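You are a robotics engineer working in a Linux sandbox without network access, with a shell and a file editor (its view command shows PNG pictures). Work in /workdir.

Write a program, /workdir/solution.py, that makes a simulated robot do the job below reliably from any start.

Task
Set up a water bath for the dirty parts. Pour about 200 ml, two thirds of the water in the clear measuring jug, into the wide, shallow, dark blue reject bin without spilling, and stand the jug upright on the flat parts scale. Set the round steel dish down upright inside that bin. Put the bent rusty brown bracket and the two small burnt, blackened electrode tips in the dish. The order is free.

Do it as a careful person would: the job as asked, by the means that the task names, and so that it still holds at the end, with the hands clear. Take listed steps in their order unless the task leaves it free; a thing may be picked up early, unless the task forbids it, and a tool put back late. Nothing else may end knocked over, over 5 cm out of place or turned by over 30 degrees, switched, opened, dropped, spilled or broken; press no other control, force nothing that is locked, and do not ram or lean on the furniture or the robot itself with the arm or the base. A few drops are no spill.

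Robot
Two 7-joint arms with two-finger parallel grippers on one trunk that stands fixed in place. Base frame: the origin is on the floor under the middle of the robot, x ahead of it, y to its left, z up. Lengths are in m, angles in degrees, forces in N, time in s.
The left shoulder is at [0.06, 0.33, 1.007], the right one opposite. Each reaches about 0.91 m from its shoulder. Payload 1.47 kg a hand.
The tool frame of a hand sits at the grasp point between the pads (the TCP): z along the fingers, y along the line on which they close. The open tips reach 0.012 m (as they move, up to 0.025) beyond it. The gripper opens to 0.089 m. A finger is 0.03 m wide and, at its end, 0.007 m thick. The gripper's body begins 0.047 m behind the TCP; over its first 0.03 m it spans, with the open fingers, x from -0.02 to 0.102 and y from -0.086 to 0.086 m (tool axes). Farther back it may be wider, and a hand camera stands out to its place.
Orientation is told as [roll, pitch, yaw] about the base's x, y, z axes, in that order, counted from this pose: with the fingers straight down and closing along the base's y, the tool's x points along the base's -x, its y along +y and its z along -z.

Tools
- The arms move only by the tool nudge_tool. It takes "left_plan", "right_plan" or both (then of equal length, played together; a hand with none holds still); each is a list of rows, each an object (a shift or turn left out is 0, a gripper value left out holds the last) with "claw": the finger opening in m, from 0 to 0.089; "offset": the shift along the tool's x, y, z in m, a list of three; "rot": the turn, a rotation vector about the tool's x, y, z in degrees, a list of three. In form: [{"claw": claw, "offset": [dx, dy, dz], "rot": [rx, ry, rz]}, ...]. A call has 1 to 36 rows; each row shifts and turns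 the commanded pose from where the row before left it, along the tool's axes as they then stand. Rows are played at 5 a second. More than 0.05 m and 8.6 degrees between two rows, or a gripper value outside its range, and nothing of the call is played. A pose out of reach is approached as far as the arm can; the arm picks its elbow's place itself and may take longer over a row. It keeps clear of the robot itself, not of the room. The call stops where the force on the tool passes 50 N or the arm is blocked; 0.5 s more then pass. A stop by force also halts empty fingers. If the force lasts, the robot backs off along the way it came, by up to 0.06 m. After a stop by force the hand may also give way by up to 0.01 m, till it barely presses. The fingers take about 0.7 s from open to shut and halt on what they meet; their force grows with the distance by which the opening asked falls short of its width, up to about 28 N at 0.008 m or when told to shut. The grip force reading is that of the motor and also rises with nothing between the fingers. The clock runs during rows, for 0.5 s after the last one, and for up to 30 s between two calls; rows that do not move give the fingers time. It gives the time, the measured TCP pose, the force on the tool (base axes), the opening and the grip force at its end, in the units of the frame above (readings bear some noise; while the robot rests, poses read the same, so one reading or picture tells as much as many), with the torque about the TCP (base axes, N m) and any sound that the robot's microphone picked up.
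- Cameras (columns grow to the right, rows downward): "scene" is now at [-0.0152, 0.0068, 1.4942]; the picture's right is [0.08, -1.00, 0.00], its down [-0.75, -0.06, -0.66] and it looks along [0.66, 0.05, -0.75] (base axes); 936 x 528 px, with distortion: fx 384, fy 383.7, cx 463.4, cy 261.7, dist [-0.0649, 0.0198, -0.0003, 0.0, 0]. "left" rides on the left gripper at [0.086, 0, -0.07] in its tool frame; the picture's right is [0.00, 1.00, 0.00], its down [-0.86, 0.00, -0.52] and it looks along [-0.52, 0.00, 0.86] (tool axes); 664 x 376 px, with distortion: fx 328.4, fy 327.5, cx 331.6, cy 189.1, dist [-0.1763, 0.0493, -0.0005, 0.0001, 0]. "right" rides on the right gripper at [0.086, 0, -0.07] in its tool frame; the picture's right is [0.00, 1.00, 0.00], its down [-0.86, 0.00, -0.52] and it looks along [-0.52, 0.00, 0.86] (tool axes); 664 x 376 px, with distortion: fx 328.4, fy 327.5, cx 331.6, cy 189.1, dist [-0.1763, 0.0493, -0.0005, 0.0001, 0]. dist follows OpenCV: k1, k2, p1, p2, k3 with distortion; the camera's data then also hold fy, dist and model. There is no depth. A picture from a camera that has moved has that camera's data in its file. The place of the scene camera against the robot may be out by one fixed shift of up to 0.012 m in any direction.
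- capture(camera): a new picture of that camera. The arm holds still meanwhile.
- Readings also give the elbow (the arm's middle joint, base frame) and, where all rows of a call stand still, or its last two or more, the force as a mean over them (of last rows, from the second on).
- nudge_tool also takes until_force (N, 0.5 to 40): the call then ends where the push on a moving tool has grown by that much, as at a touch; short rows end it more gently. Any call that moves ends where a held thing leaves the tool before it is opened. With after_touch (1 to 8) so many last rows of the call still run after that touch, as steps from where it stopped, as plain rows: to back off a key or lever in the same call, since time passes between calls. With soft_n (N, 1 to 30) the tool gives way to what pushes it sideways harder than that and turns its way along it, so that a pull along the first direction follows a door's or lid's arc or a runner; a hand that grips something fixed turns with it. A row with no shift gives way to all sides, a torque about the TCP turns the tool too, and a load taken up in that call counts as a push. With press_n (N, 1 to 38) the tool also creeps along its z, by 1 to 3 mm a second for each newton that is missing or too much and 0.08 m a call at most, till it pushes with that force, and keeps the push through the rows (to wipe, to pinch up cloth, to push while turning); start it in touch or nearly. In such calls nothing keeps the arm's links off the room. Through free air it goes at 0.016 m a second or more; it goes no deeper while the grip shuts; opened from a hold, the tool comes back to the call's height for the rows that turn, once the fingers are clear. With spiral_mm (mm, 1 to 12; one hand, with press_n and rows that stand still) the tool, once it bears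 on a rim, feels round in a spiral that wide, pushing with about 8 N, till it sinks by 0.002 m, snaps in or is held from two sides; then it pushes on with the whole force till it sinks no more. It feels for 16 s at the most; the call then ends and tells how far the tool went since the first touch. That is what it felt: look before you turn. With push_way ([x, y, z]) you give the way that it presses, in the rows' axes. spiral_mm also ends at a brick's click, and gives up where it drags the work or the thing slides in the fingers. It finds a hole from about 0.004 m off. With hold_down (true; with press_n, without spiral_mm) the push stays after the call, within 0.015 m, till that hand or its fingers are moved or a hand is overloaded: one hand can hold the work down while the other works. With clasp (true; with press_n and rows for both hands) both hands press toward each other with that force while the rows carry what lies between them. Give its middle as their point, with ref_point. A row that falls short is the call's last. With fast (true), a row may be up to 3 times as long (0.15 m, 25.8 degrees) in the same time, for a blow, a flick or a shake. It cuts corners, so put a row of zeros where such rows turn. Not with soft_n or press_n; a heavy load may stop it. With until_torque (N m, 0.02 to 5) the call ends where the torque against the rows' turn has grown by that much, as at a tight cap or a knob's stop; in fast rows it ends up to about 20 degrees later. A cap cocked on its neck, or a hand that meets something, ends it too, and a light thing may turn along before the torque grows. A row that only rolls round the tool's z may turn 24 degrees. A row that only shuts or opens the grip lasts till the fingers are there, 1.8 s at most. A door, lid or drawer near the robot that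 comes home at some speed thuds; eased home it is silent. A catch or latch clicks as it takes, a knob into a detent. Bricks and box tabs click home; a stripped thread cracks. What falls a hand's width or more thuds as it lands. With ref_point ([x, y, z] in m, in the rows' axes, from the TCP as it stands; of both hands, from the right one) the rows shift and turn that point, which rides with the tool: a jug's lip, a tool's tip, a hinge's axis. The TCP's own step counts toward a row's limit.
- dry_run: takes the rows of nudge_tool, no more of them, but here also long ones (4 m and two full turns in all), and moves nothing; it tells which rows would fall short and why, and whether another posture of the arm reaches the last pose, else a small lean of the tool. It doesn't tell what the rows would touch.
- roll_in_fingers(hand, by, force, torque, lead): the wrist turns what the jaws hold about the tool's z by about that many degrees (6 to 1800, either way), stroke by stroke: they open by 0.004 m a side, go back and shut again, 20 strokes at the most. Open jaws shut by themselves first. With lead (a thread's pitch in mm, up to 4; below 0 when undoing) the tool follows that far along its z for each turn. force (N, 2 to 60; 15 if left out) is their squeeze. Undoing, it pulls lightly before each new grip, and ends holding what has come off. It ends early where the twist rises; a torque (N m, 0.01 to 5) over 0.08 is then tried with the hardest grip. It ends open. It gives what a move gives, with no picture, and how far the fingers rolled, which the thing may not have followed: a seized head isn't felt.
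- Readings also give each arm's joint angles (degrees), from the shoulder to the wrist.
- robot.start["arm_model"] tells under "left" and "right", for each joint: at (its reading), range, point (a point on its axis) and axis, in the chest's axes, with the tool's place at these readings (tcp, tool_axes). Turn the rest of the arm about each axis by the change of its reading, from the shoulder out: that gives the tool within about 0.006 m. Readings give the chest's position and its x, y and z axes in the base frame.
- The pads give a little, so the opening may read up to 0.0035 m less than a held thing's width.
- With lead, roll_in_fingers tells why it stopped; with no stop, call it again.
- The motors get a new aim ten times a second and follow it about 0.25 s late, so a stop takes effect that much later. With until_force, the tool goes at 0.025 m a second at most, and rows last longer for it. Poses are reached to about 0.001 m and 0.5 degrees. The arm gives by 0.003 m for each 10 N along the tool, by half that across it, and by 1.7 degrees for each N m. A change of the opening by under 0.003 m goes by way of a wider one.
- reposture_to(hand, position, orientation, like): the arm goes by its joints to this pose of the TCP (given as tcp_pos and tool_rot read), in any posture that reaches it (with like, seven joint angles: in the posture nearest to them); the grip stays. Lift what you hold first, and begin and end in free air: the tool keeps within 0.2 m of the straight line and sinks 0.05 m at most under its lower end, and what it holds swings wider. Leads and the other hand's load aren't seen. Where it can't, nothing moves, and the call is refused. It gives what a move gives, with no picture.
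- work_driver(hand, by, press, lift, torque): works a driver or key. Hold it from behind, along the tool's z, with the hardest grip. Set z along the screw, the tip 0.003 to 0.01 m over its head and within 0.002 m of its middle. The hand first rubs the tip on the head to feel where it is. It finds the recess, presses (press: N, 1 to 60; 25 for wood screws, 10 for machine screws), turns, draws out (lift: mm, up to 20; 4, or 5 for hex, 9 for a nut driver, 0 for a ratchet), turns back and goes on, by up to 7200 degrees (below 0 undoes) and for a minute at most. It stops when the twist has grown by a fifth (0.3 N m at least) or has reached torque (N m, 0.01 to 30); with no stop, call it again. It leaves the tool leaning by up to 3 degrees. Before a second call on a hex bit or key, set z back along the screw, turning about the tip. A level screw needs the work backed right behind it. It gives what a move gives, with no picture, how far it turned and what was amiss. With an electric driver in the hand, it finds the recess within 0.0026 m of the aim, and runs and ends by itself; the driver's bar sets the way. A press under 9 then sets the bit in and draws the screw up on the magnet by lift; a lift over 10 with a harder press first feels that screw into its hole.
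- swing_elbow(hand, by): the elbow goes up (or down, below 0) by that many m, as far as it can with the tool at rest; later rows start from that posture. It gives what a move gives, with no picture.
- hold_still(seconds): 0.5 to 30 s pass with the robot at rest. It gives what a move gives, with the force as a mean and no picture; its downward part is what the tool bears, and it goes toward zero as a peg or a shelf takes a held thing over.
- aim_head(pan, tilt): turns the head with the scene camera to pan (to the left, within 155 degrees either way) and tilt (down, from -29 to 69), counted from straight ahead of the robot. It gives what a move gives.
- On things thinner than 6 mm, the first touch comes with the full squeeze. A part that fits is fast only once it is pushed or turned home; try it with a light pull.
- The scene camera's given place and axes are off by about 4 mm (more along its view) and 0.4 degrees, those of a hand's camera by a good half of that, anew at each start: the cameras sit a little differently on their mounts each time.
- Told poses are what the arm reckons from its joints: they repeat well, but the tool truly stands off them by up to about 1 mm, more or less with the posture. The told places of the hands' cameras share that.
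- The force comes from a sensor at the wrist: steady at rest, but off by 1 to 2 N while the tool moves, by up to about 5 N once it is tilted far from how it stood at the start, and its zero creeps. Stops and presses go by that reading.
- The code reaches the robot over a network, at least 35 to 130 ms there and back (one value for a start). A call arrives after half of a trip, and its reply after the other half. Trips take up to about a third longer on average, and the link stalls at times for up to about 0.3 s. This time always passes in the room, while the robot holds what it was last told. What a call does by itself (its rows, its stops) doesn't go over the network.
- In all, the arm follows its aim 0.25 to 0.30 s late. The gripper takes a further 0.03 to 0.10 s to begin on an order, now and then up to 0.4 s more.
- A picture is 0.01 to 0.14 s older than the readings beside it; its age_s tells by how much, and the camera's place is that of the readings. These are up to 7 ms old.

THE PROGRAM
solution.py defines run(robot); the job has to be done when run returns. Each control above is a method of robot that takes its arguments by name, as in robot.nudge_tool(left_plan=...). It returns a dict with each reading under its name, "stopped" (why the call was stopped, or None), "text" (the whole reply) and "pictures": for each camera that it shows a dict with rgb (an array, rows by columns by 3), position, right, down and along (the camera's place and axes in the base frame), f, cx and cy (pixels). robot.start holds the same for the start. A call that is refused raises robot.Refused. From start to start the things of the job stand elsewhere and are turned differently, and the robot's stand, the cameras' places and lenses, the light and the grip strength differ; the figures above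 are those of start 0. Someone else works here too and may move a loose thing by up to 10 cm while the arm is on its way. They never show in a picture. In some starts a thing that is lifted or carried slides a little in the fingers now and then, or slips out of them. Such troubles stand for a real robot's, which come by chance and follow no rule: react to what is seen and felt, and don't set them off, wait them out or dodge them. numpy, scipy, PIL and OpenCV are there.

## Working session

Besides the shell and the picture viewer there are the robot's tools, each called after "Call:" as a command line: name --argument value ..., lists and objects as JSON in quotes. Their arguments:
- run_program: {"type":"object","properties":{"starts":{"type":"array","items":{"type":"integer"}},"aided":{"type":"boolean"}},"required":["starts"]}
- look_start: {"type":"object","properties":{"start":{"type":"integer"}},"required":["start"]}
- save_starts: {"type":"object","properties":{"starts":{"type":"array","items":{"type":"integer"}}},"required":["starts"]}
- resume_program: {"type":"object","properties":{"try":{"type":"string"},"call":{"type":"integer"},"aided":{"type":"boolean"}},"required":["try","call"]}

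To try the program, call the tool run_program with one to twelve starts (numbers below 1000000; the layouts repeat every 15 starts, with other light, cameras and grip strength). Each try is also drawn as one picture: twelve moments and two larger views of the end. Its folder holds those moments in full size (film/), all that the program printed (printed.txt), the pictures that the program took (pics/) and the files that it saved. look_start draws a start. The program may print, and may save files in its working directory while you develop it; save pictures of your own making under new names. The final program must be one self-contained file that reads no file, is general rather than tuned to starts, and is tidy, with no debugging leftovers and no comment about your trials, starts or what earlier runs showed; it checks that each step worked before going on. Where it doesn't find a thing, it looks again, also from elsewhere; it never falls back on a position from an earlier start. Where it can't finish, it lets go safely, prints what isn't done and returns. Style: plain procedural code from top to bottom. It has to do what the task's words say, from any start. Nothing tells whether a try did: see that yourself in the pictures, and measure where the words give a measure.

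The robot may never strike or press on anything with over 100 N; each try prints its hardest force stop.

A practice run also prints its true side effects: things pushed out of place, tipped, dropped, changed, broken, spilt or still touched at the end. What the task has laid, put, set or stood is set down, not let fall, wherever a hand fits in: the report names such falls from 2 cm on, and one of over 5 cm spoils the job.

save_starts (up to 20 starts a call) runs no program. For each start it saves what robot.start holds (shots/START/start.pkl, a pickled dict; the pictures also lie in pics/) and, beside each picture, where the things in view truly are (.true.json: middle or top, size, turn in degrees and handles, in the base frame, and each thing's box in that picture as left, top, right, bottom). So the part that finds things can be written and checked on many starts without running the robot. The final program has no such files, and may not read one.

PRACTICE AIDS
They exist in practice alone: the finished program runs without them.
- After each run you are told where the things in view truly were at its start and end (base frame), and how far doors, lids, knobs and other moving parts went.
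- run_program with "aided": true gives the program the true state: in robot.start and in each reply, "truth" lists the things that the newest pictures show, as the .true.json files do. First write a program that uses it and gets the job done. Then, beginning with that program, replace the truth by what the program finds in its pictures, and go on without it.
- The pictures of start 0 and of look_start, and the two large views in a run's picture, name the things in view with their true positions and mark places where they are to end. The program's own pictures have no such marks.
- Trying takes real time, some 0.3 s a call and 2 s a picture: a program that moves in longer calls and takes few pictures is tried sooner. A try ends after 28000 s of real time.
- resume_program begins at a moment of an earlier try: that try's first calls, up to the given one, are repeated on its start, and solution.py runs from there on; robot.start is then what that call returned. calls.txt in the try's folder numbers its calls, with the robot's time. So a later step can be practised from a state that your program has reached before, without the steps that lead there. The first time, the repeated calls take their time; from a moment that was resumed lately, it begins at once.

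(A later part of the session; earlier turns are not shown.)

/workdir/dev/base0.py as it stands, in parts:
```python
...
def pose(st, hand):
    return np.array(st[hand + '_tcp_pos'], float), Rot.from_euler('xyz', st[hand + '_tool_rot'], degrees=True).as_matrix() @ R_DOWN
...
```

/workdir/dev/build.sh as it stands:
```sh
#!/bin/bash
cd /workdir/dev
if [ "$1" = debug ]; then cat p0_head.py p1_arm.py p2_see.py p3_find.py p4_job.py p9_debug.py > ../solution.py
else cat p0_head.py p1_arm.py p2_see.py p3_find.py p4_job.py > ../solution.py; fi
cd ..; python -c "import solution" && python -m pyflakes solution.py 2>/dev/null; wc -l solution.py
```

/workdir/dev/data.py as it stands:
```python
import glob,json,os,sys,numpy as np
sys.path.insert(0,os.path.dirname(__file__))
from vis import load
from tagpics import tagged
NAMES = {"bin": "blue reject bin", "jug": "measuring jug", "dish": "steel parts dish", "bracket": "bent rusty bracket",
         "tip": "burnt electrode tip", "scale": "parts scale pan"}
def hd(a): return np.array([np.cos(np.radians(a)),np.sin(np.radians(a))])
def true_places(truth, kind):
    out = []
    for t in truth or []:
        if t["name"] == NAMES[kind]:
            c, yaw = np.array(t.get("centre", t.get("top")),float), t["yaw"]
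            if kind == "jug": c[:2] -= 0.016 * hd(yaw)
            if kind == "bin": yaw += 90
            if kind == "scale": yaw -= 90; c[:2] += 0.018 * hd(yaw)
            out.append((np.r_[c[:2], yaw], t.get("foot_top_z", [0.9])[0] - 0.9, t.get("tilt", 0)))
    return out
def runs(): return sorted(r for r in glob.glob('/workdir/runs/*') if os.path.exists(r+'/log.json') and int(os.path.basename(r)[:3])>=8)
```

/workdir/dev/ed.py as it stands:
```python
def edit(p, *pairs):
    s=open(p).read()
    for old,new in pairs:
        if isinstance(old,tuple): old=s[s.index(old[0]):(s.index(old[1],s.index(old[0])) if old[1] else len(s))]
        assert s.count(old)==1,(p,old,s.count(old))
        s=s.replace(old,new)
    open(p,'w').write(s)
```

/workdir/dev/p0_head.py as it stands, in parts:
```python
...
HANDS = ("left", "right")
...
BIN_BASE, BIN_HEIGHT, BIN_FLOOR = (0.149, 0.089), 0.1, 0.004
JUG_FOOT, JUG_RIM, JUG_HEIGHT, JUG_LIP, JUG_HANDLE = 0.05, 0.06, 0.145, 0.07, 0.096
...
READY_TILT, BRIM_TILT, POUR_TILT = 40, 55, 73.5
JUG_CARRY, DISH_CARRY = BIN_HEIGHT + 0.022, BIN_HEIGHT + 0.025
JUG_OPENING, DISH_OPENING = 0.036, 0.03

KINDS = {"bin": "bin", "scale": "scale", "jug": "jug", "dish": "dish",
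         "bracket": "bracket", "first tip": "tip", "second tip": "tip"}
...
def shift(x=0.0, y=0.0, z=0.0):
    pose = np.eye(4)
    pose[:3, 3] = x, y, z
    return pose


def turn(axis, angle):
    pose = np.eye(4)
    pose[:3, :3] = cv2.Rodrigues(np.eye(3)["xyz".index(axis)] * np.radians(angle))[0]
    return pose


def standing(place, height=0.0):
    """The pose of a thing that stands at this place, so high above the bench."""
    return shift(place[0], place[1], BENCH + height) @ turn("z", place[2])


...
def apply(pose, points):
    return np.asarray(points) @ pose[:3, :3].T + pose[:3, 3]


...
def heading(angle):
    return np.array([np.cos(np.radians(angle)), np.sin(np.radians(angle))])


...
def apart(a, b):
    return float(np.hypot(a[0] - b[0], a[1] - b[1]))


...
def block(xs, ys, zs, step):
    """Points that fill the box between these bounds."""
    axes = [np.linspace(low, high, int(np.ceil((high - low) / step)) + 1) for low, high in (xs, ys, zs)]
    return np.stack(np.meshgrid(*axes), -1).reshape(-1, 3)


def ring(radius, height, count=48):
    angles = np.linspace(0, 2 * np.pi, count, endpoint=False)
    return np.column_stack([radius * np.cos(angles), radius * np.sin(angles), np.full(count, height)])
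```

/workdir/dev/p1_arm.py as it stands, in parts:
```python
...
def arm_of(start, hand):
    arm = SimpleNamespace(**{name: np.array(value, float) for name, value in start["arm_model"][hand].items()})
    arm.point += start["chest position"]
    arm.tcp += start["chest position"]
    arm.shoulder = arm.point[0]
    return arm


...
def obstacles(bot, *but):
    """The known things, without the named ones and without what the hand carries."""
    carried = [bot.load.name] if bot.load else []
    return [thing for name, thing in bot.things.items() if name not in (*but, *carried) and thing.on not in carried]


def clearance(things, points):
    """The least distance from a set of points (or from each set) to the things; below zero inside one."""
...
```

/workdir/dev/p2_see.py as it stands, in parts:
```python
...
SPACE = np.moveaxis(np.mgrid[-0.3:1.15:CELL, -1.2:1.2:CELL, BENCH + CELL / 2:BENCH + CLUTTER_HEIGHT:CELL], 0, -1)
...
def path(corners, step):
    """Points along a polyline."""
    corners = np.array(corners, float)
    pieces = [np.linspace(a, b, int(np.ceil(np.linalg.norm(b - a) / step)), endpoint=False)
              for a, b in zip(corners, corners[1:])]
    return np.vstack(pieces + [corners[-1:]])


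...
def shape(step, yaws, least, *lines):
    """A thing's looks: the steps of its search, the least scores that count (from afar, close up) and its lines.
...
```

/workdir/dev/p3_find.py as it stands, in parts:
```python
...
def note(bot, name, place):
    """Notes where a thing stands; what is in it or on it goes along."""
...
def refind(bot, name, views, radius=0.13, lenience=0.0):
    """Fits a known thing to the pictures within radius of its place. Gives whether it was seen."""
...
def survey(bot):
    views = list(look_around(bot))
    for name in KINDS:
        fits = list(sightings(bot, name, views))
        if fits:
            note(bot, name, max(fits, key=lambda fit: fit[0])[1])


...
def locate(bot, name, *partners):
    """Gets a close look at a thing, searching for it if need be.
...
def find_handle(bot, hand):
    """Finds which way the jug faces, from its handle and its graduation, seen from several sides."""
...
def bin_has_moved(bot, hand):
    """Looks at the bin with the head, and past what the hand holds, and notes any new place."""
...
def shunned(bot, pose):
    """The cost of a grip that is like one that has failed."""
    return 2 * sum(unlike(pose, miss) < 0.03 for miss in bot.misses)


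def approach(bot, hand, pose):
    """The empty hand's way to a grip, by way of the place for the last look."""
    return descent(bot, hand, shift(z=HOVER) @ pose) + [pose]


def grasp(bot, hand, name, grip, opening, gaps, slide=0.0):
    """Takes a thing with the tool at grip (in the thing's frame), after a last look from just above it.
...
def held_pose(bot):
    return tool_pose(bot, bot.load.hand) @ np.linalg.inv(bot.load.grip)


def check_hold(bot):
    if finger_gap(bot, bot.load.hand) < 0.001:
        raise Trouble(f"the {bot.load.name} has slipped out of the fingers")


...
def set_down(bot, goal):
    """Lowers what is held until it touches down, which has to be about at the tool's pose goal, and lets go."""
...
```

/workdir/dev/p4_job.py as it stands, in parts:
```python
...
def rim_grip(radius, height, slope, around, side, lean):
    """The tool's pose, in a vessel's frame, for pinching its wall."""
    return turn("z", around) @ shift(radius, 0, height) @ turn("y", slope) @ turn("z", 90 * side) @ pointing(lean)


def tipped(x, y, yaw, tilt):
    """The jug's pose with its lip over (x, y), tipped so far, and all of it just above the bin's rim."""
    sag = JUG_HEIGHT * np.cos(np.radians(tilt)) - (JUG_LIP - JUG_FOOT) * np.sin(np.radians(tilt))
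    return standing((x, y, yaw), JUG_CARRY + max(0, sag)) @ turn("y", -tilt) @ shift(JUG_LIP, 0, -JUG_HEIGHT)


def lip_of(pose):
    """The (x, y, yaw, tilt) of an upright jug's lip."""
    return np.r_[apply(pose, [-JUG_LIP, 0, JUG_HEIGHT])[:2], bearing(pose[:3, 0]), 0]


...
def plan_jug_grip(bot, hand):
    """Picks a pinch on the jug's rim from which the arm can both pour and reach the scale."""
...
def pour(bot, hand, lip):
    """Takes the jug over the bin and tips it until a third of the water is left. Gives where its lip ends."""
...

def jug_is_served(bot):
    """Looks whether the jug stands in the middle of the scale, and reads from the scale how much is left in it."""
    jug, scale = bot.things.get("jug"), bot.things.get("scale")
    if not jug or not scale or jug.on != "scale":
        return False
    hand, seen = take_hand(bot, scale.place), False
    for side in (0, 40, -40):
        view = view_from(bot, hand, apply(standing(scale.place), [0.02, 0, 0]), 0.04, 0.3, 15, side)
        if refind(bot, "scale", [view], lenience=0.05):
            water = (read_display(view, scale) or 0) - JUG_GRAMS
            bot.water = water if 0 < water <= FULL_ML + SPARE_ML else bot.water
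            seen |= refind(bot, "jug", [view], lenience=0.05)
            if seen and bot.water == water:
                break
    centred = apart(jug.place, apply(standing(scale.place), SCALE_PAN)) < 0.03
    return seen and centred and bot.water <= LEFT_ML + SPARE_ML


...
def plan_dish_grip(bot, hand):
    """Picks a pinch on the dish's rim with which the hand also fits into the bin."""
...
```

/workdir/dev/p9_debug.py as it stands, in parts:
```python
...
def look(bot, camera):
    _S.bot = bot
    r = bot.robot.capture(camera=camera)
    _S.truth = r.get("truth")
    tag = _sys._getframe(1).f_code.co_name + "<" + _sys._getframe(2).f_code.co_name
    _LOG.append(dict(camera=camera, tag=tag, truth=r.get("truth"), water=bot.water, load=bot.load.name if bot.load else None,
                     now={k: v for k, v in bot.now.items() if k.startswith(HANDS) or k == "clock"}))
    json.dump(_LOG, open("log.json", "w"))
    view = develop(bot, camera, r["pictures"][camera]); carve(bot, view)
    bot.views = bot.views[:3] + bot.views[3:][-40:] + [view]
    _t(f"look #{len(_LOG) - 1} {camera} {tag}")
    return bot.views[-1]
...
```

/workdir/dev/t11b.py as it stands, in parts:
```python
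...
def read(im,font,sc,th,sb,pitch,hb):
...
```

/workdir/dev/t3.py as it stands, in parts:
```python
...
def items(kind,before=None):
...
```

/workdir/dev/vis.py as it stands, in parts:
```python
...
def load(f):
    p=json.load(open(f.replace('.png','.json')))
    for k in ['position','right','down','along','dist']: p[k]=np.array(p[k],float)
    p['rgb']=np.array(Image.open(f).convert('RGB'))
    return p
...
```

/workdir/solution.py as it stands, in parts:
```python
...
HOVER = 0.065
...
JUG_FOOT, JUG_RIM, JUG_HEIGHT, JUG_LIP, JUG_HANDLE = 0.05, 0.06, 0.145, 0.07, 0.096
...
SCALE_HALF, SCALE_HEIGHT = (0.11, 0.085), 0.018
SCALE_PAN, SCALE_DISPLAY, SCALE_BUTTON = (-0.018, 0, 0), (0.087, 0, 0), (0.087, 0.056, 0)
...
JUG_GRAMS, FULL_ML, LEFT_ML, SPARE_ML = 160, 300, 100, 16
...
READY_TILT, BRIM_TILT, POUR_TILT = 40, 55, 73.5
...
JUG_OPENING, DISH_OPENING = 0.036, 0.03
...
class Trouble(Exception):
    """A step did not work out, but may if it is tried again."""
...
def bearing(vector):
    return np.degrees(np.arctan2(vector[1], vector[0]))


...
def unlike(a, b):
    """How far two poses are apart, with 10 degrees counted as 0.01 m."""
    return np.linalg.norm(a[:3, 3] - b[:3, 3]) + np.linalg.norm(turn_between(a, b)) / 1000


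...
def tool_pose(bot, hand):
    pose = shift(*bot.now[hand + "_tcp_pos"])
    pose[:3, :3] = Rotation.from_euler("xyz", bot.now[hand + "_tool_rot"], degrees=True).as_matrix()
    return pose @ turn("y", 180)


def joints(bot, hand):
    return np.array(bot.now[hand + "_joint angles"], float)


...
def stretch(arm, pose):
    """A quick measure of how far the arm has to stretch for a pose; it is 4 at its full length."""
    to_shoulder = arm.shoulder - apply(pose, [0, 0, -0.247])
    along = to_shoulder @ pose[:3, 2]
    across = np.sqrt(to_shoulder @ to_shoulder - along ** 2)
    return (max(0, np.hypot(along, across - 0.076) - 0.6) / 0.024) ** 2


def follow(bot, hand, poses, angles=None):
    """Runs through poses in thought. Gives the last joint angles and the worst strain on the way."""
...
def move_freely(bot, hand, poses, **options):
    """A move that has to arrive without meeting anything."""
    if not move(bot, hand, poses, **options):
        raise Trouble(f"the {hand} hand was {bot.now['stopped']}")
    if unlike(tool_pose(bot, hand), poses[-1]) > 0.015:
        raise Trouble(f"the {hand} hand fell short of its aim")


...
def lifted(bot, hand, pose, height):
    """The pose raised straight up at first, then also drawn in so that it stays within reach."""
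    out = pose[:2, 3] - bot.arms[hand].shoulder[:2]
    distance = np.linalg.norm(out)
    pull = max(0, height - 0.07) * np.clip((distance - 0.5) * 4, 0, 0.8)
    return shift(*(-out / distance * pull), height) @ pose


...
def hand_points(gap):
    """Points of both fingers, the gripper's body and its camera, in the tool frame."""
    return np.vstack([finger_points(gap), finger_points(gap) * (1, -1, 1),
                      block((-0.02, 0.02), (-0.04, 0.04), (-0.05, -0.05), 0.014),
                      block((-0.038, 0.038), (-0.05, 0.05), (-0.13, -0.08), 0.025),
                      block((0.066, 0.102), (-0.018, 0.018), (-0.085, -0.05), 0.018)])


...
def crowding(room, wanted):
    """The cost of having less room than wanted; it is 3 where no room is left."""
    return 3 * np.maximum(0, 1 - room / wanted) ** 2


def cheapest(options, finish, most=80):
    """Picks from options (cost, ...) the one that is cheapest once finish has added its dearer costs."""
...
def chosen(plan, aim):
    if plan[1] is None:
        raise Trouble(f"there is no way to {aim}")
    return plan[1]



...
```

```bash
cd /workdir/dev; python - <<'EOF'
from lib import *
for run in runs():
    if int(os.path.basename(run)[:3])<12: continue
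    L=json.load(open(run+'/log.json')); out=[]
    for l in L:
        if l.get('load') in('jug','dish') and not(l['load']=='dish' and l['camera']!='scene'):
            t=[t for t in l['truth'] if t['name']==NAMES[l['load']]]
            if t: out.append(f"{l['load']}:{l['tag'][:5]} tilt {t[0]['tilt']} foot {t[0]['foot_top_z'][0]:.3f}")
    print(os.path.basename(run),' | '.join(out))
EOF
cd ..; grep -h -B3 "left the tool" runs/01[234]*/trace.txt | grep -E "GRASPED|move" | cut -c1-150
```

```text
012_start15 jug:bin_h tilt 40 foot 1.004 | jug:stand tilt 4 foot 0.962 | jug:bin_h tilt 39 foot 1.000 | jug:stand tilt 2 foot 0.961 | dish:bin_h tilt 2 foot 1.017
012_start22 jug:bin_h tilt 40 foot 1.009 | jug:stand tilt 0 foot 0.968 | dish:bin_h tilt 2 foot 1.023
012_start24 jug:bin_h tilt 40 foot 1.010 | jug:stand tilt 1 foot 0.967 | dish:bin_h tilt 1 foot 1.021
012_start25 jug:bin_h tilt 41 foot 1.007 | jug:stand tilt 2 foot 0.966 | dish:bin_h tilt 1 foot 1.025
012_start26 jug:bin_h tilt 40 foot 1.009 | jug:stand tilt 0 foot 0.968 | dish:bin_h tilt 5 foot 1.013
012_start27 jug:bin_h tilt 40 foot 1.008 | jug:stand tilt 2 foot 0.963 | dish:bin_h tilt 1 foot 1.018
012_start29 jug:bin_h tilt 40 foot 1.009 | jug:stand tilt 1 foot 0.969 | dish:bin_h tilt 1 foot 1.023
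012_start31 jug:bin_h tilt 39 foot 1.009 | jug:stand tilt 0 foot 0.969 | dish:bin_h tilt 2 foot 1.023
013_start22 jug:bin_h tilt 40 foot 1.007 | jug:stand tilt 0 foot 0.968 | dish:bin_h tilt 2 foot 1.024
013_start27 jug:bin_h tilt 40 foot 1.010 | jug:stand tilt 1 foot 0.962 | jug:stand tilt 1 foot 0.968 | dish:bin_h tilt 1 foot 1.022
013_start30 jug:bin_h tilt 40 foot 1.007 | jug:stand tilt 1 foot 0.965 | dish:bin_h tilt 1 foot 1.024
013_start32 jug:bin_h tilt 40 foot 1.008 | jug:stand tilt 0 foot 0.968 | dish:bin_h tilt 2 foot 1.025
013_start33 jug:bin_h tilt 40 foot 1.006 | jug:stand tilt 0 foot 0.966 | dish:bin_h tilt 2 foot 1.020
013_start34 jug:bin_h tilt 40 foot 1.007 | jug:bin_h tilt 40 foot 1.008 | jug:bin_h tilt 40 foot 1.007 | jug:bin_h tilt 40 foot 1.007 | jug:bin_h tilt 40 foot 1.007 | jug:stand tilt 1 foot 0.967 | dish:bin_h tilt 1 foot 1.022
013_start35 jug:bin_h tilt 40 foot 1.008 | jug:stand tilt 0 foot 0.969 | dish:bin_h tilt 2 foot 1.023
013_start36 jug:bin_h tilt 40 foot 1.009 | jug:stand tilt 0 foot 0.965 | dish:bin_h tilt 5 foot 1.020
014_start28 jug:bin_h tilt 40 foot 1.008 | jug:stand tilt 0 foot 0.967 | dish:bin_h tilt 7 foot 1.007
014_start37 jug:bin_h tilt 40 foot 1.005 | jug:stand tilt 2 foot 0.963 | jug:bin_h tilt 40 foot 1.011 | jug:stand tilt 0 foot 0.966 | dish:bin_h tilt 2 foot 1.019
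014_start38 jug:bin_h tilt 40 foot 1.008 | jug:stand tilt 0 foot 0.970 | dish:bin_h tilt 1 foot 1.022
014_start39 jug:bin_h tilt 12 foot 0.989 | jug:bin_h tilt 12 foot 0.989 | dish:bin_h tilt 6 foot 1.010 | dish:bin_h tilt 6 foot 1.008
014_start40 jug:bin_h tilt 40 foot 1.005 | jug:stand tilt 1 foot 0.960 | dish:bin_h tilt 2 foot 1.022
014_start41 jug:bin_h tilt 40 foot 1.006 | jug:stand tilt 1 foot 0.968 | dish:bin_h tilt 1 foot 1.027
014_start42 jug:bin_h tilt 40 foot 1.009 | jug:stand tilt 0 foot 0.969 | dish:bin_h tilt 2 foot 1.022
014_start49 jug:bin_h tilt 41 foot 1.007 | jug:stand tilt 0 foot 0.969 | dish:bin_h tilt 1 foot 1.024
 264.2    GRASPED second tip tcp [0.572 0.696 0.929] z [ 0. -0. -1.] gap 0.0175 F [-0.3, 0.0, 0.1] q [-35, 34, -1, 77, 1, 70, 0]
 267.9    move the held thing left the tool; the commanded p off [-0.043  0.089 -0.002] tcp [0.625 0.589 1.001] z [ 0. -0. -1.] gap 0.0 F [0.5, -0.7, 
 237.3    GRASPED second tip tcp [0.748 0.418 0.931] z [ 0.17  0.02 -0.99] gap 0.0171 F [1.1, -0.2, -0.5] q [-6, 40, -1, 69, 1, 62, 0]
 244.6    move the held thing left the tool; the commanded p off [-0.001 -0.001  0.005] tcp [0.586 0.177 1.01 ] z [ 0.23  0.27 -0.93] gap 0.0 F [1.0, 
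 224.6    GRASPED first tip tcp [0.751 0.626 0.932] z [ 0.46  0.19 -0.87] gap 0.0177 F [-0.5, -0.3, 0.7] q [-23, 39, -1, 79, 1, 32, -1]
 228.1    move the held thing left the tool; the commanded p off [0.012 0.106 0.025] tcp [0.705 0.492 1.032] z [ 0.46  0.2  -0.86] gap 0.0 F [-0.9, -0
 240.1    GRASPED second tip tcp [0.725 0.491 0.932] z [ 0.46  0.45 -0.77] gap 0.0176 F [-0.4, -0.2, -0.8] q [-11, 26, 0, 100, -50, 28, 73]
 243.3    move the held thing left the tool; the commanded p off [ 0.234  0.151 -0.004] tcp [0.624 0.428 1.004] z [ 0.43  0.43 -0.8 ] gap 0.0 F [-0.9,
 152.2    GRASPED bracket tcp [0.779 0.161 0.931] z [ 0.45 -0.22 -0.87] gap 0.044 F [-0.2, 0.3, 0.6] q [11, 36, 1, 83, 12, 32, -23]
 157.3    move the held thing left the tool; the commanded p off [-0. -0. -0.] tcp [0.532 0.133 1.013] z [ 0.31 -0.15 -0.94] gap 0.0 F [-0.3, 0.5, 0.4
```

```bash
cd /workdir/dev; python - <<'EOF'
from ed import edit
edit('p0_head.py',("JUG_CARRY, DISH_CARRY = BIN_HEIGHT + 0.022, BIN_HEIGHT + 0.025\n","JUG_CARRY, JUG_POUR, DISH_CARRY = BIN_HEIGHT + 0.06, BIN_HEIGHT + 0.022, BIN_HEIGHT + 0.04\n"))
edit('p4_job.py',(('def tipped(','def lip_of('),'''def tipped(x, y, yaw, tilt):
    """The jug's pose with its lip over (x, y), tipped so far.

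    It is carried so high that it clears the bin even if it slides, and comes down to the rim only to pour."""
    height = np.interp(tilt, (READY_TILT, BRIM_TILT), (JUG_CARRY, JUG_POUR))
    sag = JUG_HEIGHT * np.cos(np.radians(tilt)) - (JUG_LIP - JUG_FOOT) * np.sin(np.radians(tilt))
    return standing((x, y, yaw), height + max(0, sag)) @ turn("y", -tilt) @ shift(JUG_LIP, 0, -JUG_HEIGHT)


'''))
EOF
ls /workdir/shots; cat > t2.py <<'EOF'
from lib import *
for _p in ('p3_find','p4_job'): exec(compile(open(f'/workdir/dev/{_p}.py').read(),_p,'exec'))
def world(n,rng=None,amp=0.0):
    st=pickle.load(open(f'/workdir/shots/{n}/start.pkl','rb'))
    bot=SimpleNamespace(now=st,arms={h:arm_of(st,h) for h in HANDS},things={},load=None,misses=[],clutter=np.zeros(SPACE.shape[:3],bool),water=300)
    tr=[]
    for f in sorted(glob.glob(f'/workdir/runs/*_start*/log.json')):
        if int(f.split('start')[-1].split('/')[0])%15==n:
            L=json.load(open(f)); tr=[l['truth'] for l in L[:3]]
            if all(any(true_places(t,k) for t in tr) for k in NAMES): break
    for name,kind in KINDS.items():
        c=max((true_places(t,kind) for t in tr),key=len)
        if c: note(bot,name,c[-1 if name=='second tip' else 0][0])
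    if rng is not None:
        name=rng.choice(['bin','jug','dish']); 
        for _ in range(50):
            p=bot.things[name].place+np.r_[amp*heading(rng.uniform(0,360)),0]
            P=block((-0.17,0.17),(-0.11,0.11),(0.01,0.01),0.02) if name=='bin' else ring(0.08,0.01)
            if clearance(obstacles(bot,name),apply(standing(p),P))>0.005: note(bot,name,p); break
    return bot
def near(bot,*names): return min(HANDS,key=lambda h:max(apart(bot.things[n].place,bot.arms[h].shoulder) for n in names))
if __name__=='__main__':
  for JUG_CARRY,DISH_CARRY in [(float(a.split(',')[0]),float(a.split(',')[1])) for a in sys.argv[1:]]:
    J=[];D=[];t=time.time()
    for n in range(15):
        bot=world(n)
        J.append(plan_jug_grip(bot,near(bot,'jug','bin','scale'))[0]); D.append(plan_dish_grip(bot,near(bot,'dish','bin'))[0])
    print(JUG_CARRY,np.round(J,2),time.time()-t); print(DISH_CARRY,np.round(D,2))
EOF
python t2.py 0.122,0.125 0.16,0.14
```

```text
0
1
10
11
12
13
14
2
3
4
5
6
7
8
9
0.122 [0.07 0.5  0.46 0.2  0.83 0.27 0.36 0.4  0.07 0.4  0.07 0.31 0.29 0.07 0.35] 34.58677005767822
0.125 [0.87 0.75 0.77 1.18 0.78 1.02 0.66 0.64 0.78 0.86 0.67 0.98 0.66 0.87 0.79]
0.16 [0.12 0.46 0.64 0.22 1.35 0.33 0.42 0.48 0.07 0.43 0.07 0.36 0.45 0.13 0.73] 47.33397555351257
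0.14 [0.87 0.75 0.77 1.18 0.78 1.02 0.67 0.64 0.78 0.86 0.67 0.98 0.66 0.87 0.79]
```

```bash
cd /workdir/dev; cat > t3.py <<'EOF'
from t2 import *
rng=np.random.default_rng(int(sys.argv[1]))
for n in range(15):
    out=[]
    for k in range(3):
        bot=world(n,rng,0.1); h=near(bot,'jug','bin','scale'); c=plan_jug_grip(bot,h)[0]
        o=plan_jug_grip(bot,[x for x in HANDS if x!=h][0])[0] if c>2.5 else None
        d=plan_dish_grip(bot,near(bot,'dish','bin'))[0]
        out.append(f"{h[0]} {c:.2f}"+(f" (other {o:.2f})" if o is not None else "")+f" dish {d:.2f}")
    print(n,' | '.join(out),flush=True)
EOF
(python t3.py 1 > /tmp/a.txt & python t3.py 2 > /tmp/b.txt; wait); cat /tmp/a.txt /tmp/b.txt
```

```text
0 r 0.35 dish 0.87 | r 0.35 dish 0.87 | r 0.18 dish 0.87
1 l 0.44 dish 0.75 | l 0.45 dish 0.75 | l 0.50 dish 0.75
2 r 0.64 dish 0.93 | r 0.35 dish 0.82 | r 0.64 dish 1.04
3 r 0.28 dish 0.79 | r 0.24 dish 1.18 | r 0.29 dish 0.71
4 r 1.35 dish 0.97 | r 1.35 dish 0.78 | r 1.35 dish 1.08
5 r 0.59 dish 0.77 | r 0.49 dish 1.02 | r 0.33 dish 1.02
6 r 0.44 dish 0.67 | r 0.35 dish 0.72 | r 0.42 dish 0.72
7 r 0.48 dish 0.72 | r 0.38 dish 0.81 | r 0.48 dish 0.71
8 r 0.07 dish 0.78 | r 0.13 dish 0.78 | r 0.07 dish 0.78
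9 r 0.44 dish 0.86 | r 0.56 dish 0.86 | r 0.43 dish 0.86
10 r 0.16 dish 0.67 | r 0.16 dish 0.67 | r 0.07 dish 0.97
11 r 0.36 dish 0.95 | r 0.36 dish 0.99 | r 0.81 dish 5.32
12 r 0.48 dish 0.66 | r 2.23 dish 0.69 | l inf (other 7.08) dish 0.66
13 r 0.18 dish 0.87 | r 0.13 dish 0.87 | r 0.13 dish 0.87
14 r 0.36 dish 0.92 | r inf (other inf) dish 0.79 | r 0.73 dish 0.88
0 r 0.12 dish 0.87 | r 0.47 dish 0.91 | r 0.36 dish 0.87
1 l 0.44 dish 0.75 | l 0.44 dish 0.75 | l 0.94 dish 0.75
2 r 0.64 dish 1.05 | r 0.50 dish 0.77 | r 0.29 dish 0.77
3 r 0.32 dish 0.71 | r 0.22 dish 1.18 | r 0.22 dish 0.79
4 r 1.43 dish 0.78 | r 1.35 dish 0.78 | r 1.43 dish 0.78
5 r 0.33 dish 1.11 | r 0.33 dish 1.02 | r 0.33 dish 0.79
6 r 0.44 dish 0.67 | r 0.43 dish 0.67 | r 3.58 (other inf) dish 0.67
7 r 0.35 dish 0.81 | r 0.57 dish 0.64 | r 0.55 dish 0.64
8 r 0.07 dish 0.85 | r 0.28 dish 0.78 | r 0.07 dish 0.75
9 r 0.43 dish 1.03 | r 0.43 dish 0.86 | r 0.43 dish 0.86
10 r 0.07 dish 0.67 | r 0.07 dish 0.79 | r 0.07 dish 0.79
11 r 0.82 dish 5.14 | r 0.37 dish 0.98 | r 0.36 dish 0.98
12 l inf (other 4.89) dish 0.66 | r 0.21 dish 0.75 | r 0.50 dish 0.66
13 r 0.13 dish 0.85 | r 0.13 dish 0.87 | r 0.13 dish 0.87
14 r 0.73 dish 0.94 | r 7.73 (other inf) dish 0.79 | r 0.73 dish 1.01
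```

```bash
cd /workdir/dev; cat > t4.py <<'EOF'
from t2 import *
import t2
for seed in (1,2):
  rng=np.random.default_rng(seed)
  for n in range(15):
    for k in range(3):
        bot=world(n,rng,0.1)
        if (seed,n,k) in[(1,12,2),(1,14,1),(2,14,1),(2,12,0),(2,6,2),(1,11,2)]:
            b0=world(n); print(n,{m:(bot.things[m].place.round(2),(bot.things[m].place-b0.things[m].place).round(2)[:2]) for m in('jug','bin','scale','dish')})
            for t2.JUG_CARRY in(0.16,0.14,0.122): print('   ',t2.JUG_CARRY,[round(plan_jug_grip(bot,h)[0],2) for h in HANDS])
EOF
python t4.py; python - <<'EOF'
from lib import *
for run in runs():
    if int(os.path.basename(run)[:3])<10: continue
    L=json.load(open(run+'/log.json')); held=set(); last={}; out=[]
    for l in L:
        if l.get('load'): held.add(KINDS[l['load']])
        for kind in ('bin','scale','jug','dish','bracket'):
            tp=true_places(l['truth'],kind)
            if tp and kind not in held:
                if kind in last and apart(tp[0][0],last[kind])>0.015: out.append(f"{kind} {apart(tp[0][0],last[kind]):.3f} {(tp[0][0]-last[kind]).round(2)} t={l['now']['clock']} {l['tag']}")
                last[kind]=tp[0][0]
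    if out and int(os.path.basename(run)[:3])>=12: print(os.path.basename(run),out)
EOF
```

```text
11 {'jug': (array([  0.69,  -0.32, -79.  ]), array([0., 0.])), 'bin': (array([ 0.81,  0.01, -1.  ]), array([0.1, 0. ])), 'scale': (array([ 0.64, -0.53,  0.  ]), array([0., 0.])), 'dish': (array([  0.64,   0.21, -89.  ]), array([0., 0.]))}
    0.16 [inf, np.float64(0.81)]
    0.14 [inf, np.float64(0.81)]
    0.122 [inf, np.float64(0.73)]
12 {'jug': (array([ 0.55, -0.06,  2.  ]), array([0., 0.])), 'bin': (array([  0.67,   0.28, -86.  ]), array([0.09, 0.04])), 'scale': (array([ 0.66, -0.26,  0.  ]), array([0., 0.])), 'dish': (array([ 0.63,  0.52, 90.  ]), array([0., 0.]))}
    0.16 [inf, np.float64(7.08)]
    0.14 [inf, np.float64(4.41)]
    0.122 [inf, np.float64(3.07)]
14 {'jug': (array([   0.69,   -0.14, -180.  ]), array([ 0.1 , -0.02])), 'bin': (array([  0.57,   0.16, -68.  ]), array([0., 0.])), 'scale': (array([ 0.61, -0.32,  0.  ]), array([0., 0.])), 'dish': (array([  0.5 ,   0.47, -73.  ]), array([0., 0.]))}
    0.16 [inf, inf]
    0.14 [inf, inf]
    0.122 [inf, np.float64(6.8)]
6 {'jug': (array([ 0.64, -0.2 , 39.  ]), array([0., 0.])), 'bin': (array([ 0.77,  0.13, 86.  ]), array([0.1 , 0.02])), 'scale': (array([ 0.71, -0.4 ,  0.  ]), array([0., 0.])), 'dish': (array([  0.67,   0.41, -22.  ]), array([0., 0.]))}
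    0.16 [inf, np.float64(3.58)]
    0.14 [inf, np.float64(2.48)]
    0.122 [inf, np.float64(1.96)]
12 {'jug': (array([ 0.55, -0.06,  2.  ]), array([0., 0.])), 'bin': (array([  0.67,   0.26, -86.  ]), array([0.1 , 0.03])), 'scale': (array([ 0.66, -0.26,  0.  ]), array([0., 0.])), 'dish': (array([ 0.63,  0.52, 90.  ]), array([0., 0.]))}
    0.16 [inf, np.float64(4.89)]
    0.14 [inf, np.float64(3.16)]
    0.122 [inf, np.float64(2.16)]
14 {'jug': (array([   0.59,   -0.12, -180.  ]), array([0., 0.])), 'bin': (array([  0.66,   0.2 , -68.  ]), array([0.09, 0.04])), 'scale': (array([ 0.61, -0.32,  0.  ]), array([0., 0.])), 'dish': (array([  0.5 ,   0.47, -73.  ]), array([0., 0.]))}
    0.16 [inf, np.float64(7.73)]
    0.14 [inf, np.float64(2.75)]
    0.122 [inf, np.float64(1.27)]
012_start26 ['bracket 0.029 [ 0.02 -0.02  2.  ] t=145.6 view_from<close_in']
012_start29 ['bracket 0.021 [ 0.01  0.02 -1.  ] t=137.0 grasp<outer', 'bracket 0.065 [0.04 0.05 3.  ] t=138.8 grasp<outer']
014_start39 ['bin 0.181 [  0.07   0.17 -11.  ] t=81.7 bin_has_moved<outer', 'dish 0.094 [0.03 0.09 4.  ] t=81.7 bin_has_moved<outer']
014_start40 ['bracket 0.240 [ -0.24  -0.03 -27.  ] t=167.8 view_from<close_in', 'bracket 0.260 [ 0.04 -0.26 -7.  ] t=308.7 bin_has_moved<outer']
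014_start49 ['bracket 0.083 [0.07 0.04 4.  ] t=153.9 view_from<close_in']
```

```bash
cd /workdir/dev; cp p4_job.py p4_v1.py; cp p3_find.py p3_v1.py; python - <<'EOF'
from ed import edit
edit('p4_job.py',(('def tipped(','def jug_is_served('),'''def tipped(x, y, yaw, tilt, height):
    """The jug's pose with its lip over (x, y), tipped so far, and its lowest point so high above the bench."""
    sag = JUG_HEIGHT * np.cos(np.radians(tilt)) - (JUG_LIP - JUG_FOOT) * np.sin(np.radians(tilt))
    return standing((x, y, yaw), height + max(0, sag)) @ turn("y", -tilt) @ shift(JUG_LIP, 0, -JUG_HEIGHT)


def lip_of(pose):
    """The (x, y, yaw, tilt, height) of the jug at this pose."""
    x, y, z = apply(pose, [-JUG_LIP, 0, JUG_HEIGHT])
    lip = np.array([x, y, bearing(pose[:3, 1]) - 90, bearing(pose[2, [2, 0]]), 0])
    return np.r_[lip[:4], z - apply(tipped(*lip), [-JUG_LIP, 0, JUG_HEIGHT])[2]]


def jug_path(start, goal, grip, fineness=1):
    """Tool poses that take the jug from one (x, y, yaw, tilt, height) to another."""
    count = int(fineness * np.max(np.abs(goal - start) / (0.1, 0.1, 25, 15, 0.1))) + 2
    return [tipped(*lip) @ grip for lip in np.linspace(start, goal, count)]


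def plan_pour(bot, hand, start, grip, angles):
    """Picks the lip's place over the bin and the way the jug faces. Gives the cost and (lip, joint angles)."""
    tub, fingers = standing(bot.things["bin"].place), hand_points(0.01)
    options = []
    for yaw, along in product(start[2] + np.arange(-220, 221, 20), (-0.07, -0.035, 0, 0.035, 0.07)):
        spot = apply(tub, [along, 0, 0])[:2] + 0.012 * heading(yaw)
        ends = np.r_[spot, yaw, READY_TILT, start[4]], np.r_[spot, yaw, POUR_TILT, JUG_POUR]
        reach = max(stretch(bot.arms[hand], tipped(*lip) @ grip) for lip in ends)
        options.append((abs(yaw - start[2]) / 300 + 60 * along ** 2 + reach, *ends))

    def finish(lip, steep):
        pouring = jug_path(lip, steep, grip)
        if clearance(obstacles(bot, "jug"), apply(pouring[-1], fingers)) < 0.012:
            return np.inf, None
        ready, carrying = follow(bot, hand, jug_path(start, lip, grip), angles)
        if ready is None:
            return np.inf, None
        return max(carrying, follow(bot, hand, pouring, ready)[1]), (lip, ready)

    return cheapest(options, finish, 25)


def plan_stand(bot, hand, start, grip, angles):
    """Picks the way the jug faces on the scale. Gives the cost and (the tool's pose there, the path to above it)."""
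    middle = apply(standing(bot.things["scale"].place), SCALE_PAN)
    options = []
    for yaw in start[2] + np.arange(-220, 221, 20):
        goal = standing((*middle[:2], yaw), SCALE_HEIGHT) @ grip
        above = lifted(bot, hand, goal, start[4] - SCALE_HEIGHT)
        lip = np.r_[lip_of(above @ np.linalg.inv(grip))[:2], yaw, 0, start[4]]
        reach = max(stretch(bot.arms[hand], pose) for pose in (above, goal))
        options.append((abs(yaw - start[2]) / 300 + reach, lip, goal))

    def finish(lip, goal):
        hover = shift(z=0.06) @ goal
        cost = follow(bot, hand, jug_path(start, lip, grip) + [hover], angles)[1]
        return cost, (goal, jug_path(start, lip, grip, 3) + [hover])

    return cheapest(options, finish, 10)


def plan_jug_grip(bot, hand):
    """Picks a pinch on the jug's rim from which the arm can both pour and reach the scale.

    Gives the cost and (grip, the way up). If it can, it takes the jug so high that no slide brings it down on the bin."""
    jug, fingers = bot.things["jug"], hand_points(JUG_OPENING)
    base = standing(jug.place, jug.height)
    options = []
    for around, side, lean, height in product((-90, -70, -50, 50, 70, 90), (-1, 1), (-15, 0, 15, 30), (JUG_CARRY, JUG_POUR)):
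        grip = rim_grip(JUG_RIM - 0.003, JUG_HEIGHT - (0.026 if lean < 20 else 0.02), 4, around, side, lean)
        room = clearance(obstacles(bot, "jug"), apply(base @ grip, fingers))
        cost = (abs(lean) / 100 + 0.5 * (side * around > 0) + 2 * (height < JUG_CARRY) + crowding(room, 0.02)
                + shunned(bot, base @ grip) + stretch(bot.arms[hand], shift(z=HOVER) @ base @ grip))
        options.append((cost, grip, height - jug.height))

    def finish(grip, rise):
        poses = [lifted(bot, hand, base @ grip, height) for height in (0.07, rise)]
        angles, lifting = follow(bot, hand, approach(bot, hand, base @ grip) + poses)
        if angles is None:
            return np.inf, None
        pouring, plan = plan_pour(bot, hand, lip_of(poses[-1] @ np.linalg.inv(grip)), grip, angles)
        if plan is None:
            return np.inf, None
        return lifting + pouring + plan_stand(bot, hand, plan[0], grip, plan[1])[0], (grip, rise)

    return cheapest(options, finish, 48)


def pour(bot, hand):
    """Takes the jug over the bin and tips it until a third of the water is left."""
    grip, lip = bot.load.grip, lip_of(held_pose(bot))
    for _ in range(4):
        start, (lip, _) = lip, chosen(plan_pour(bot, hand, lip, grip, joints(bot, hand)), "pour into the bin")
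        move_freely(bot, hand, jug_path(start, lip, grip, 3), speed=0.12, spin=30)
        if not bin_has_moved(bot, hand):
            break
    else:
        raise Trouble("the bin does not stay in one place")
    check_hold(bot)
    peek(bot, hand)
    brim, steep = (np.r_[lip[:3], tilt, JUG_POUR] for tilt in (BRIM_TILT, POUR_TILT + max(0, bot.pours - 1)))
    mark = len(bot.load.trail)
    move_freely(bot, hand, jug_path(lip, brim, grip, 3), spin=15)
    peek(bot, hand)
    move_freely(bot, hand, jug_path(brim, steep, grip, 3), spin=4)
    bot.now = bot.robot.hold_still(seconds=4)
    peek(bot, hand)
    bot.water, bot.pours = LEFT_ML, bot.pours + 1
    move_freely(bot, hand, jug_path(steep, lip, grip, 3), spin=15)
    peek(bot, hand)
    del bot.load.trail[mark:]


def stand_jug(bot, hand):
    scale = bot.things["scale"]
    for _ in range(4):
        plan = plan_stand(bot, hand, lip_of(held_pose(bot)), bot.load.grip, joints(bot, hand))
        goal, path = chosen(plan, "reach the scale")
        move_freely(bot, hand, path, speed=0.12, spin=30)
        before = scale.place
        if not refind(bot, "scale", [look(bot, hand)], lenience=0.05):
            raise Trouble("the scale is out of sight")
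        if unlike(standing(before), standing(scale.place)) < 0.018:
            return set_down(bot, goal)
    raise Trouble("the scale does not stay in one place")


def serve_jug(bot):
    """Pours, unless that is done, and stands the jug on the scale."""
    for name in ("scale", "bin", "jug"):
        hand = locate(bot, name, "scale", "bin", "jug")
    find_handle(bot, hand)
    grip, rise = chosen(plan_jug_grip(bot, hand), "take the jug")
    grasp(bot, hand, "jug", grip, JUG_OPENING, (0.002, 0.012))
    start = tool_pose(bot, hand)
    peek(bot, hand)
    move_freely(bot, hand, [shift(z=0.015) @ start], speed=0.03)
    move_freely(bot, hand, [lifted(bot, hand, start, height) for height in (0.07, rise)], speed=0.08)
    peek(bot, hand)
    if bot.water > LEFT_ML + SPARE_ML:
        pour(bot, hand)
    stand_jug(bot, hand)


'''))
edit('p9_debug.py',("load=bot.load.name if bot.load else None,","load=bot.load.name if bot.load else None, grip=bot.load.grip.tolist() if bot.load else None,"))
EOF
./build.sh debug; cat >> ../solution.py <<'EOF'

def peek(bot, hand):
    look(bot, hand)
def _run(robot):
    bot = SimpleNamespace(robot=robot, now=robot.start, arms={hand: arm_of(robot.start, hand) for hand in HANDS},
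                          views=[], casts={camera: [] for camera in ("scene", *HANDS)},
                          unseen=np.ones(SPACE.shape[:3], bool), clutter=np.zeros(SPACE.shape[:3], bool),
                          things={}, misses=[], load=None, water=FULL_ML, pours=0)
    survey(bot); serve_jug(bot); print(jug_is_served(bot))
EOF
```

```text
1456 solution.py
```

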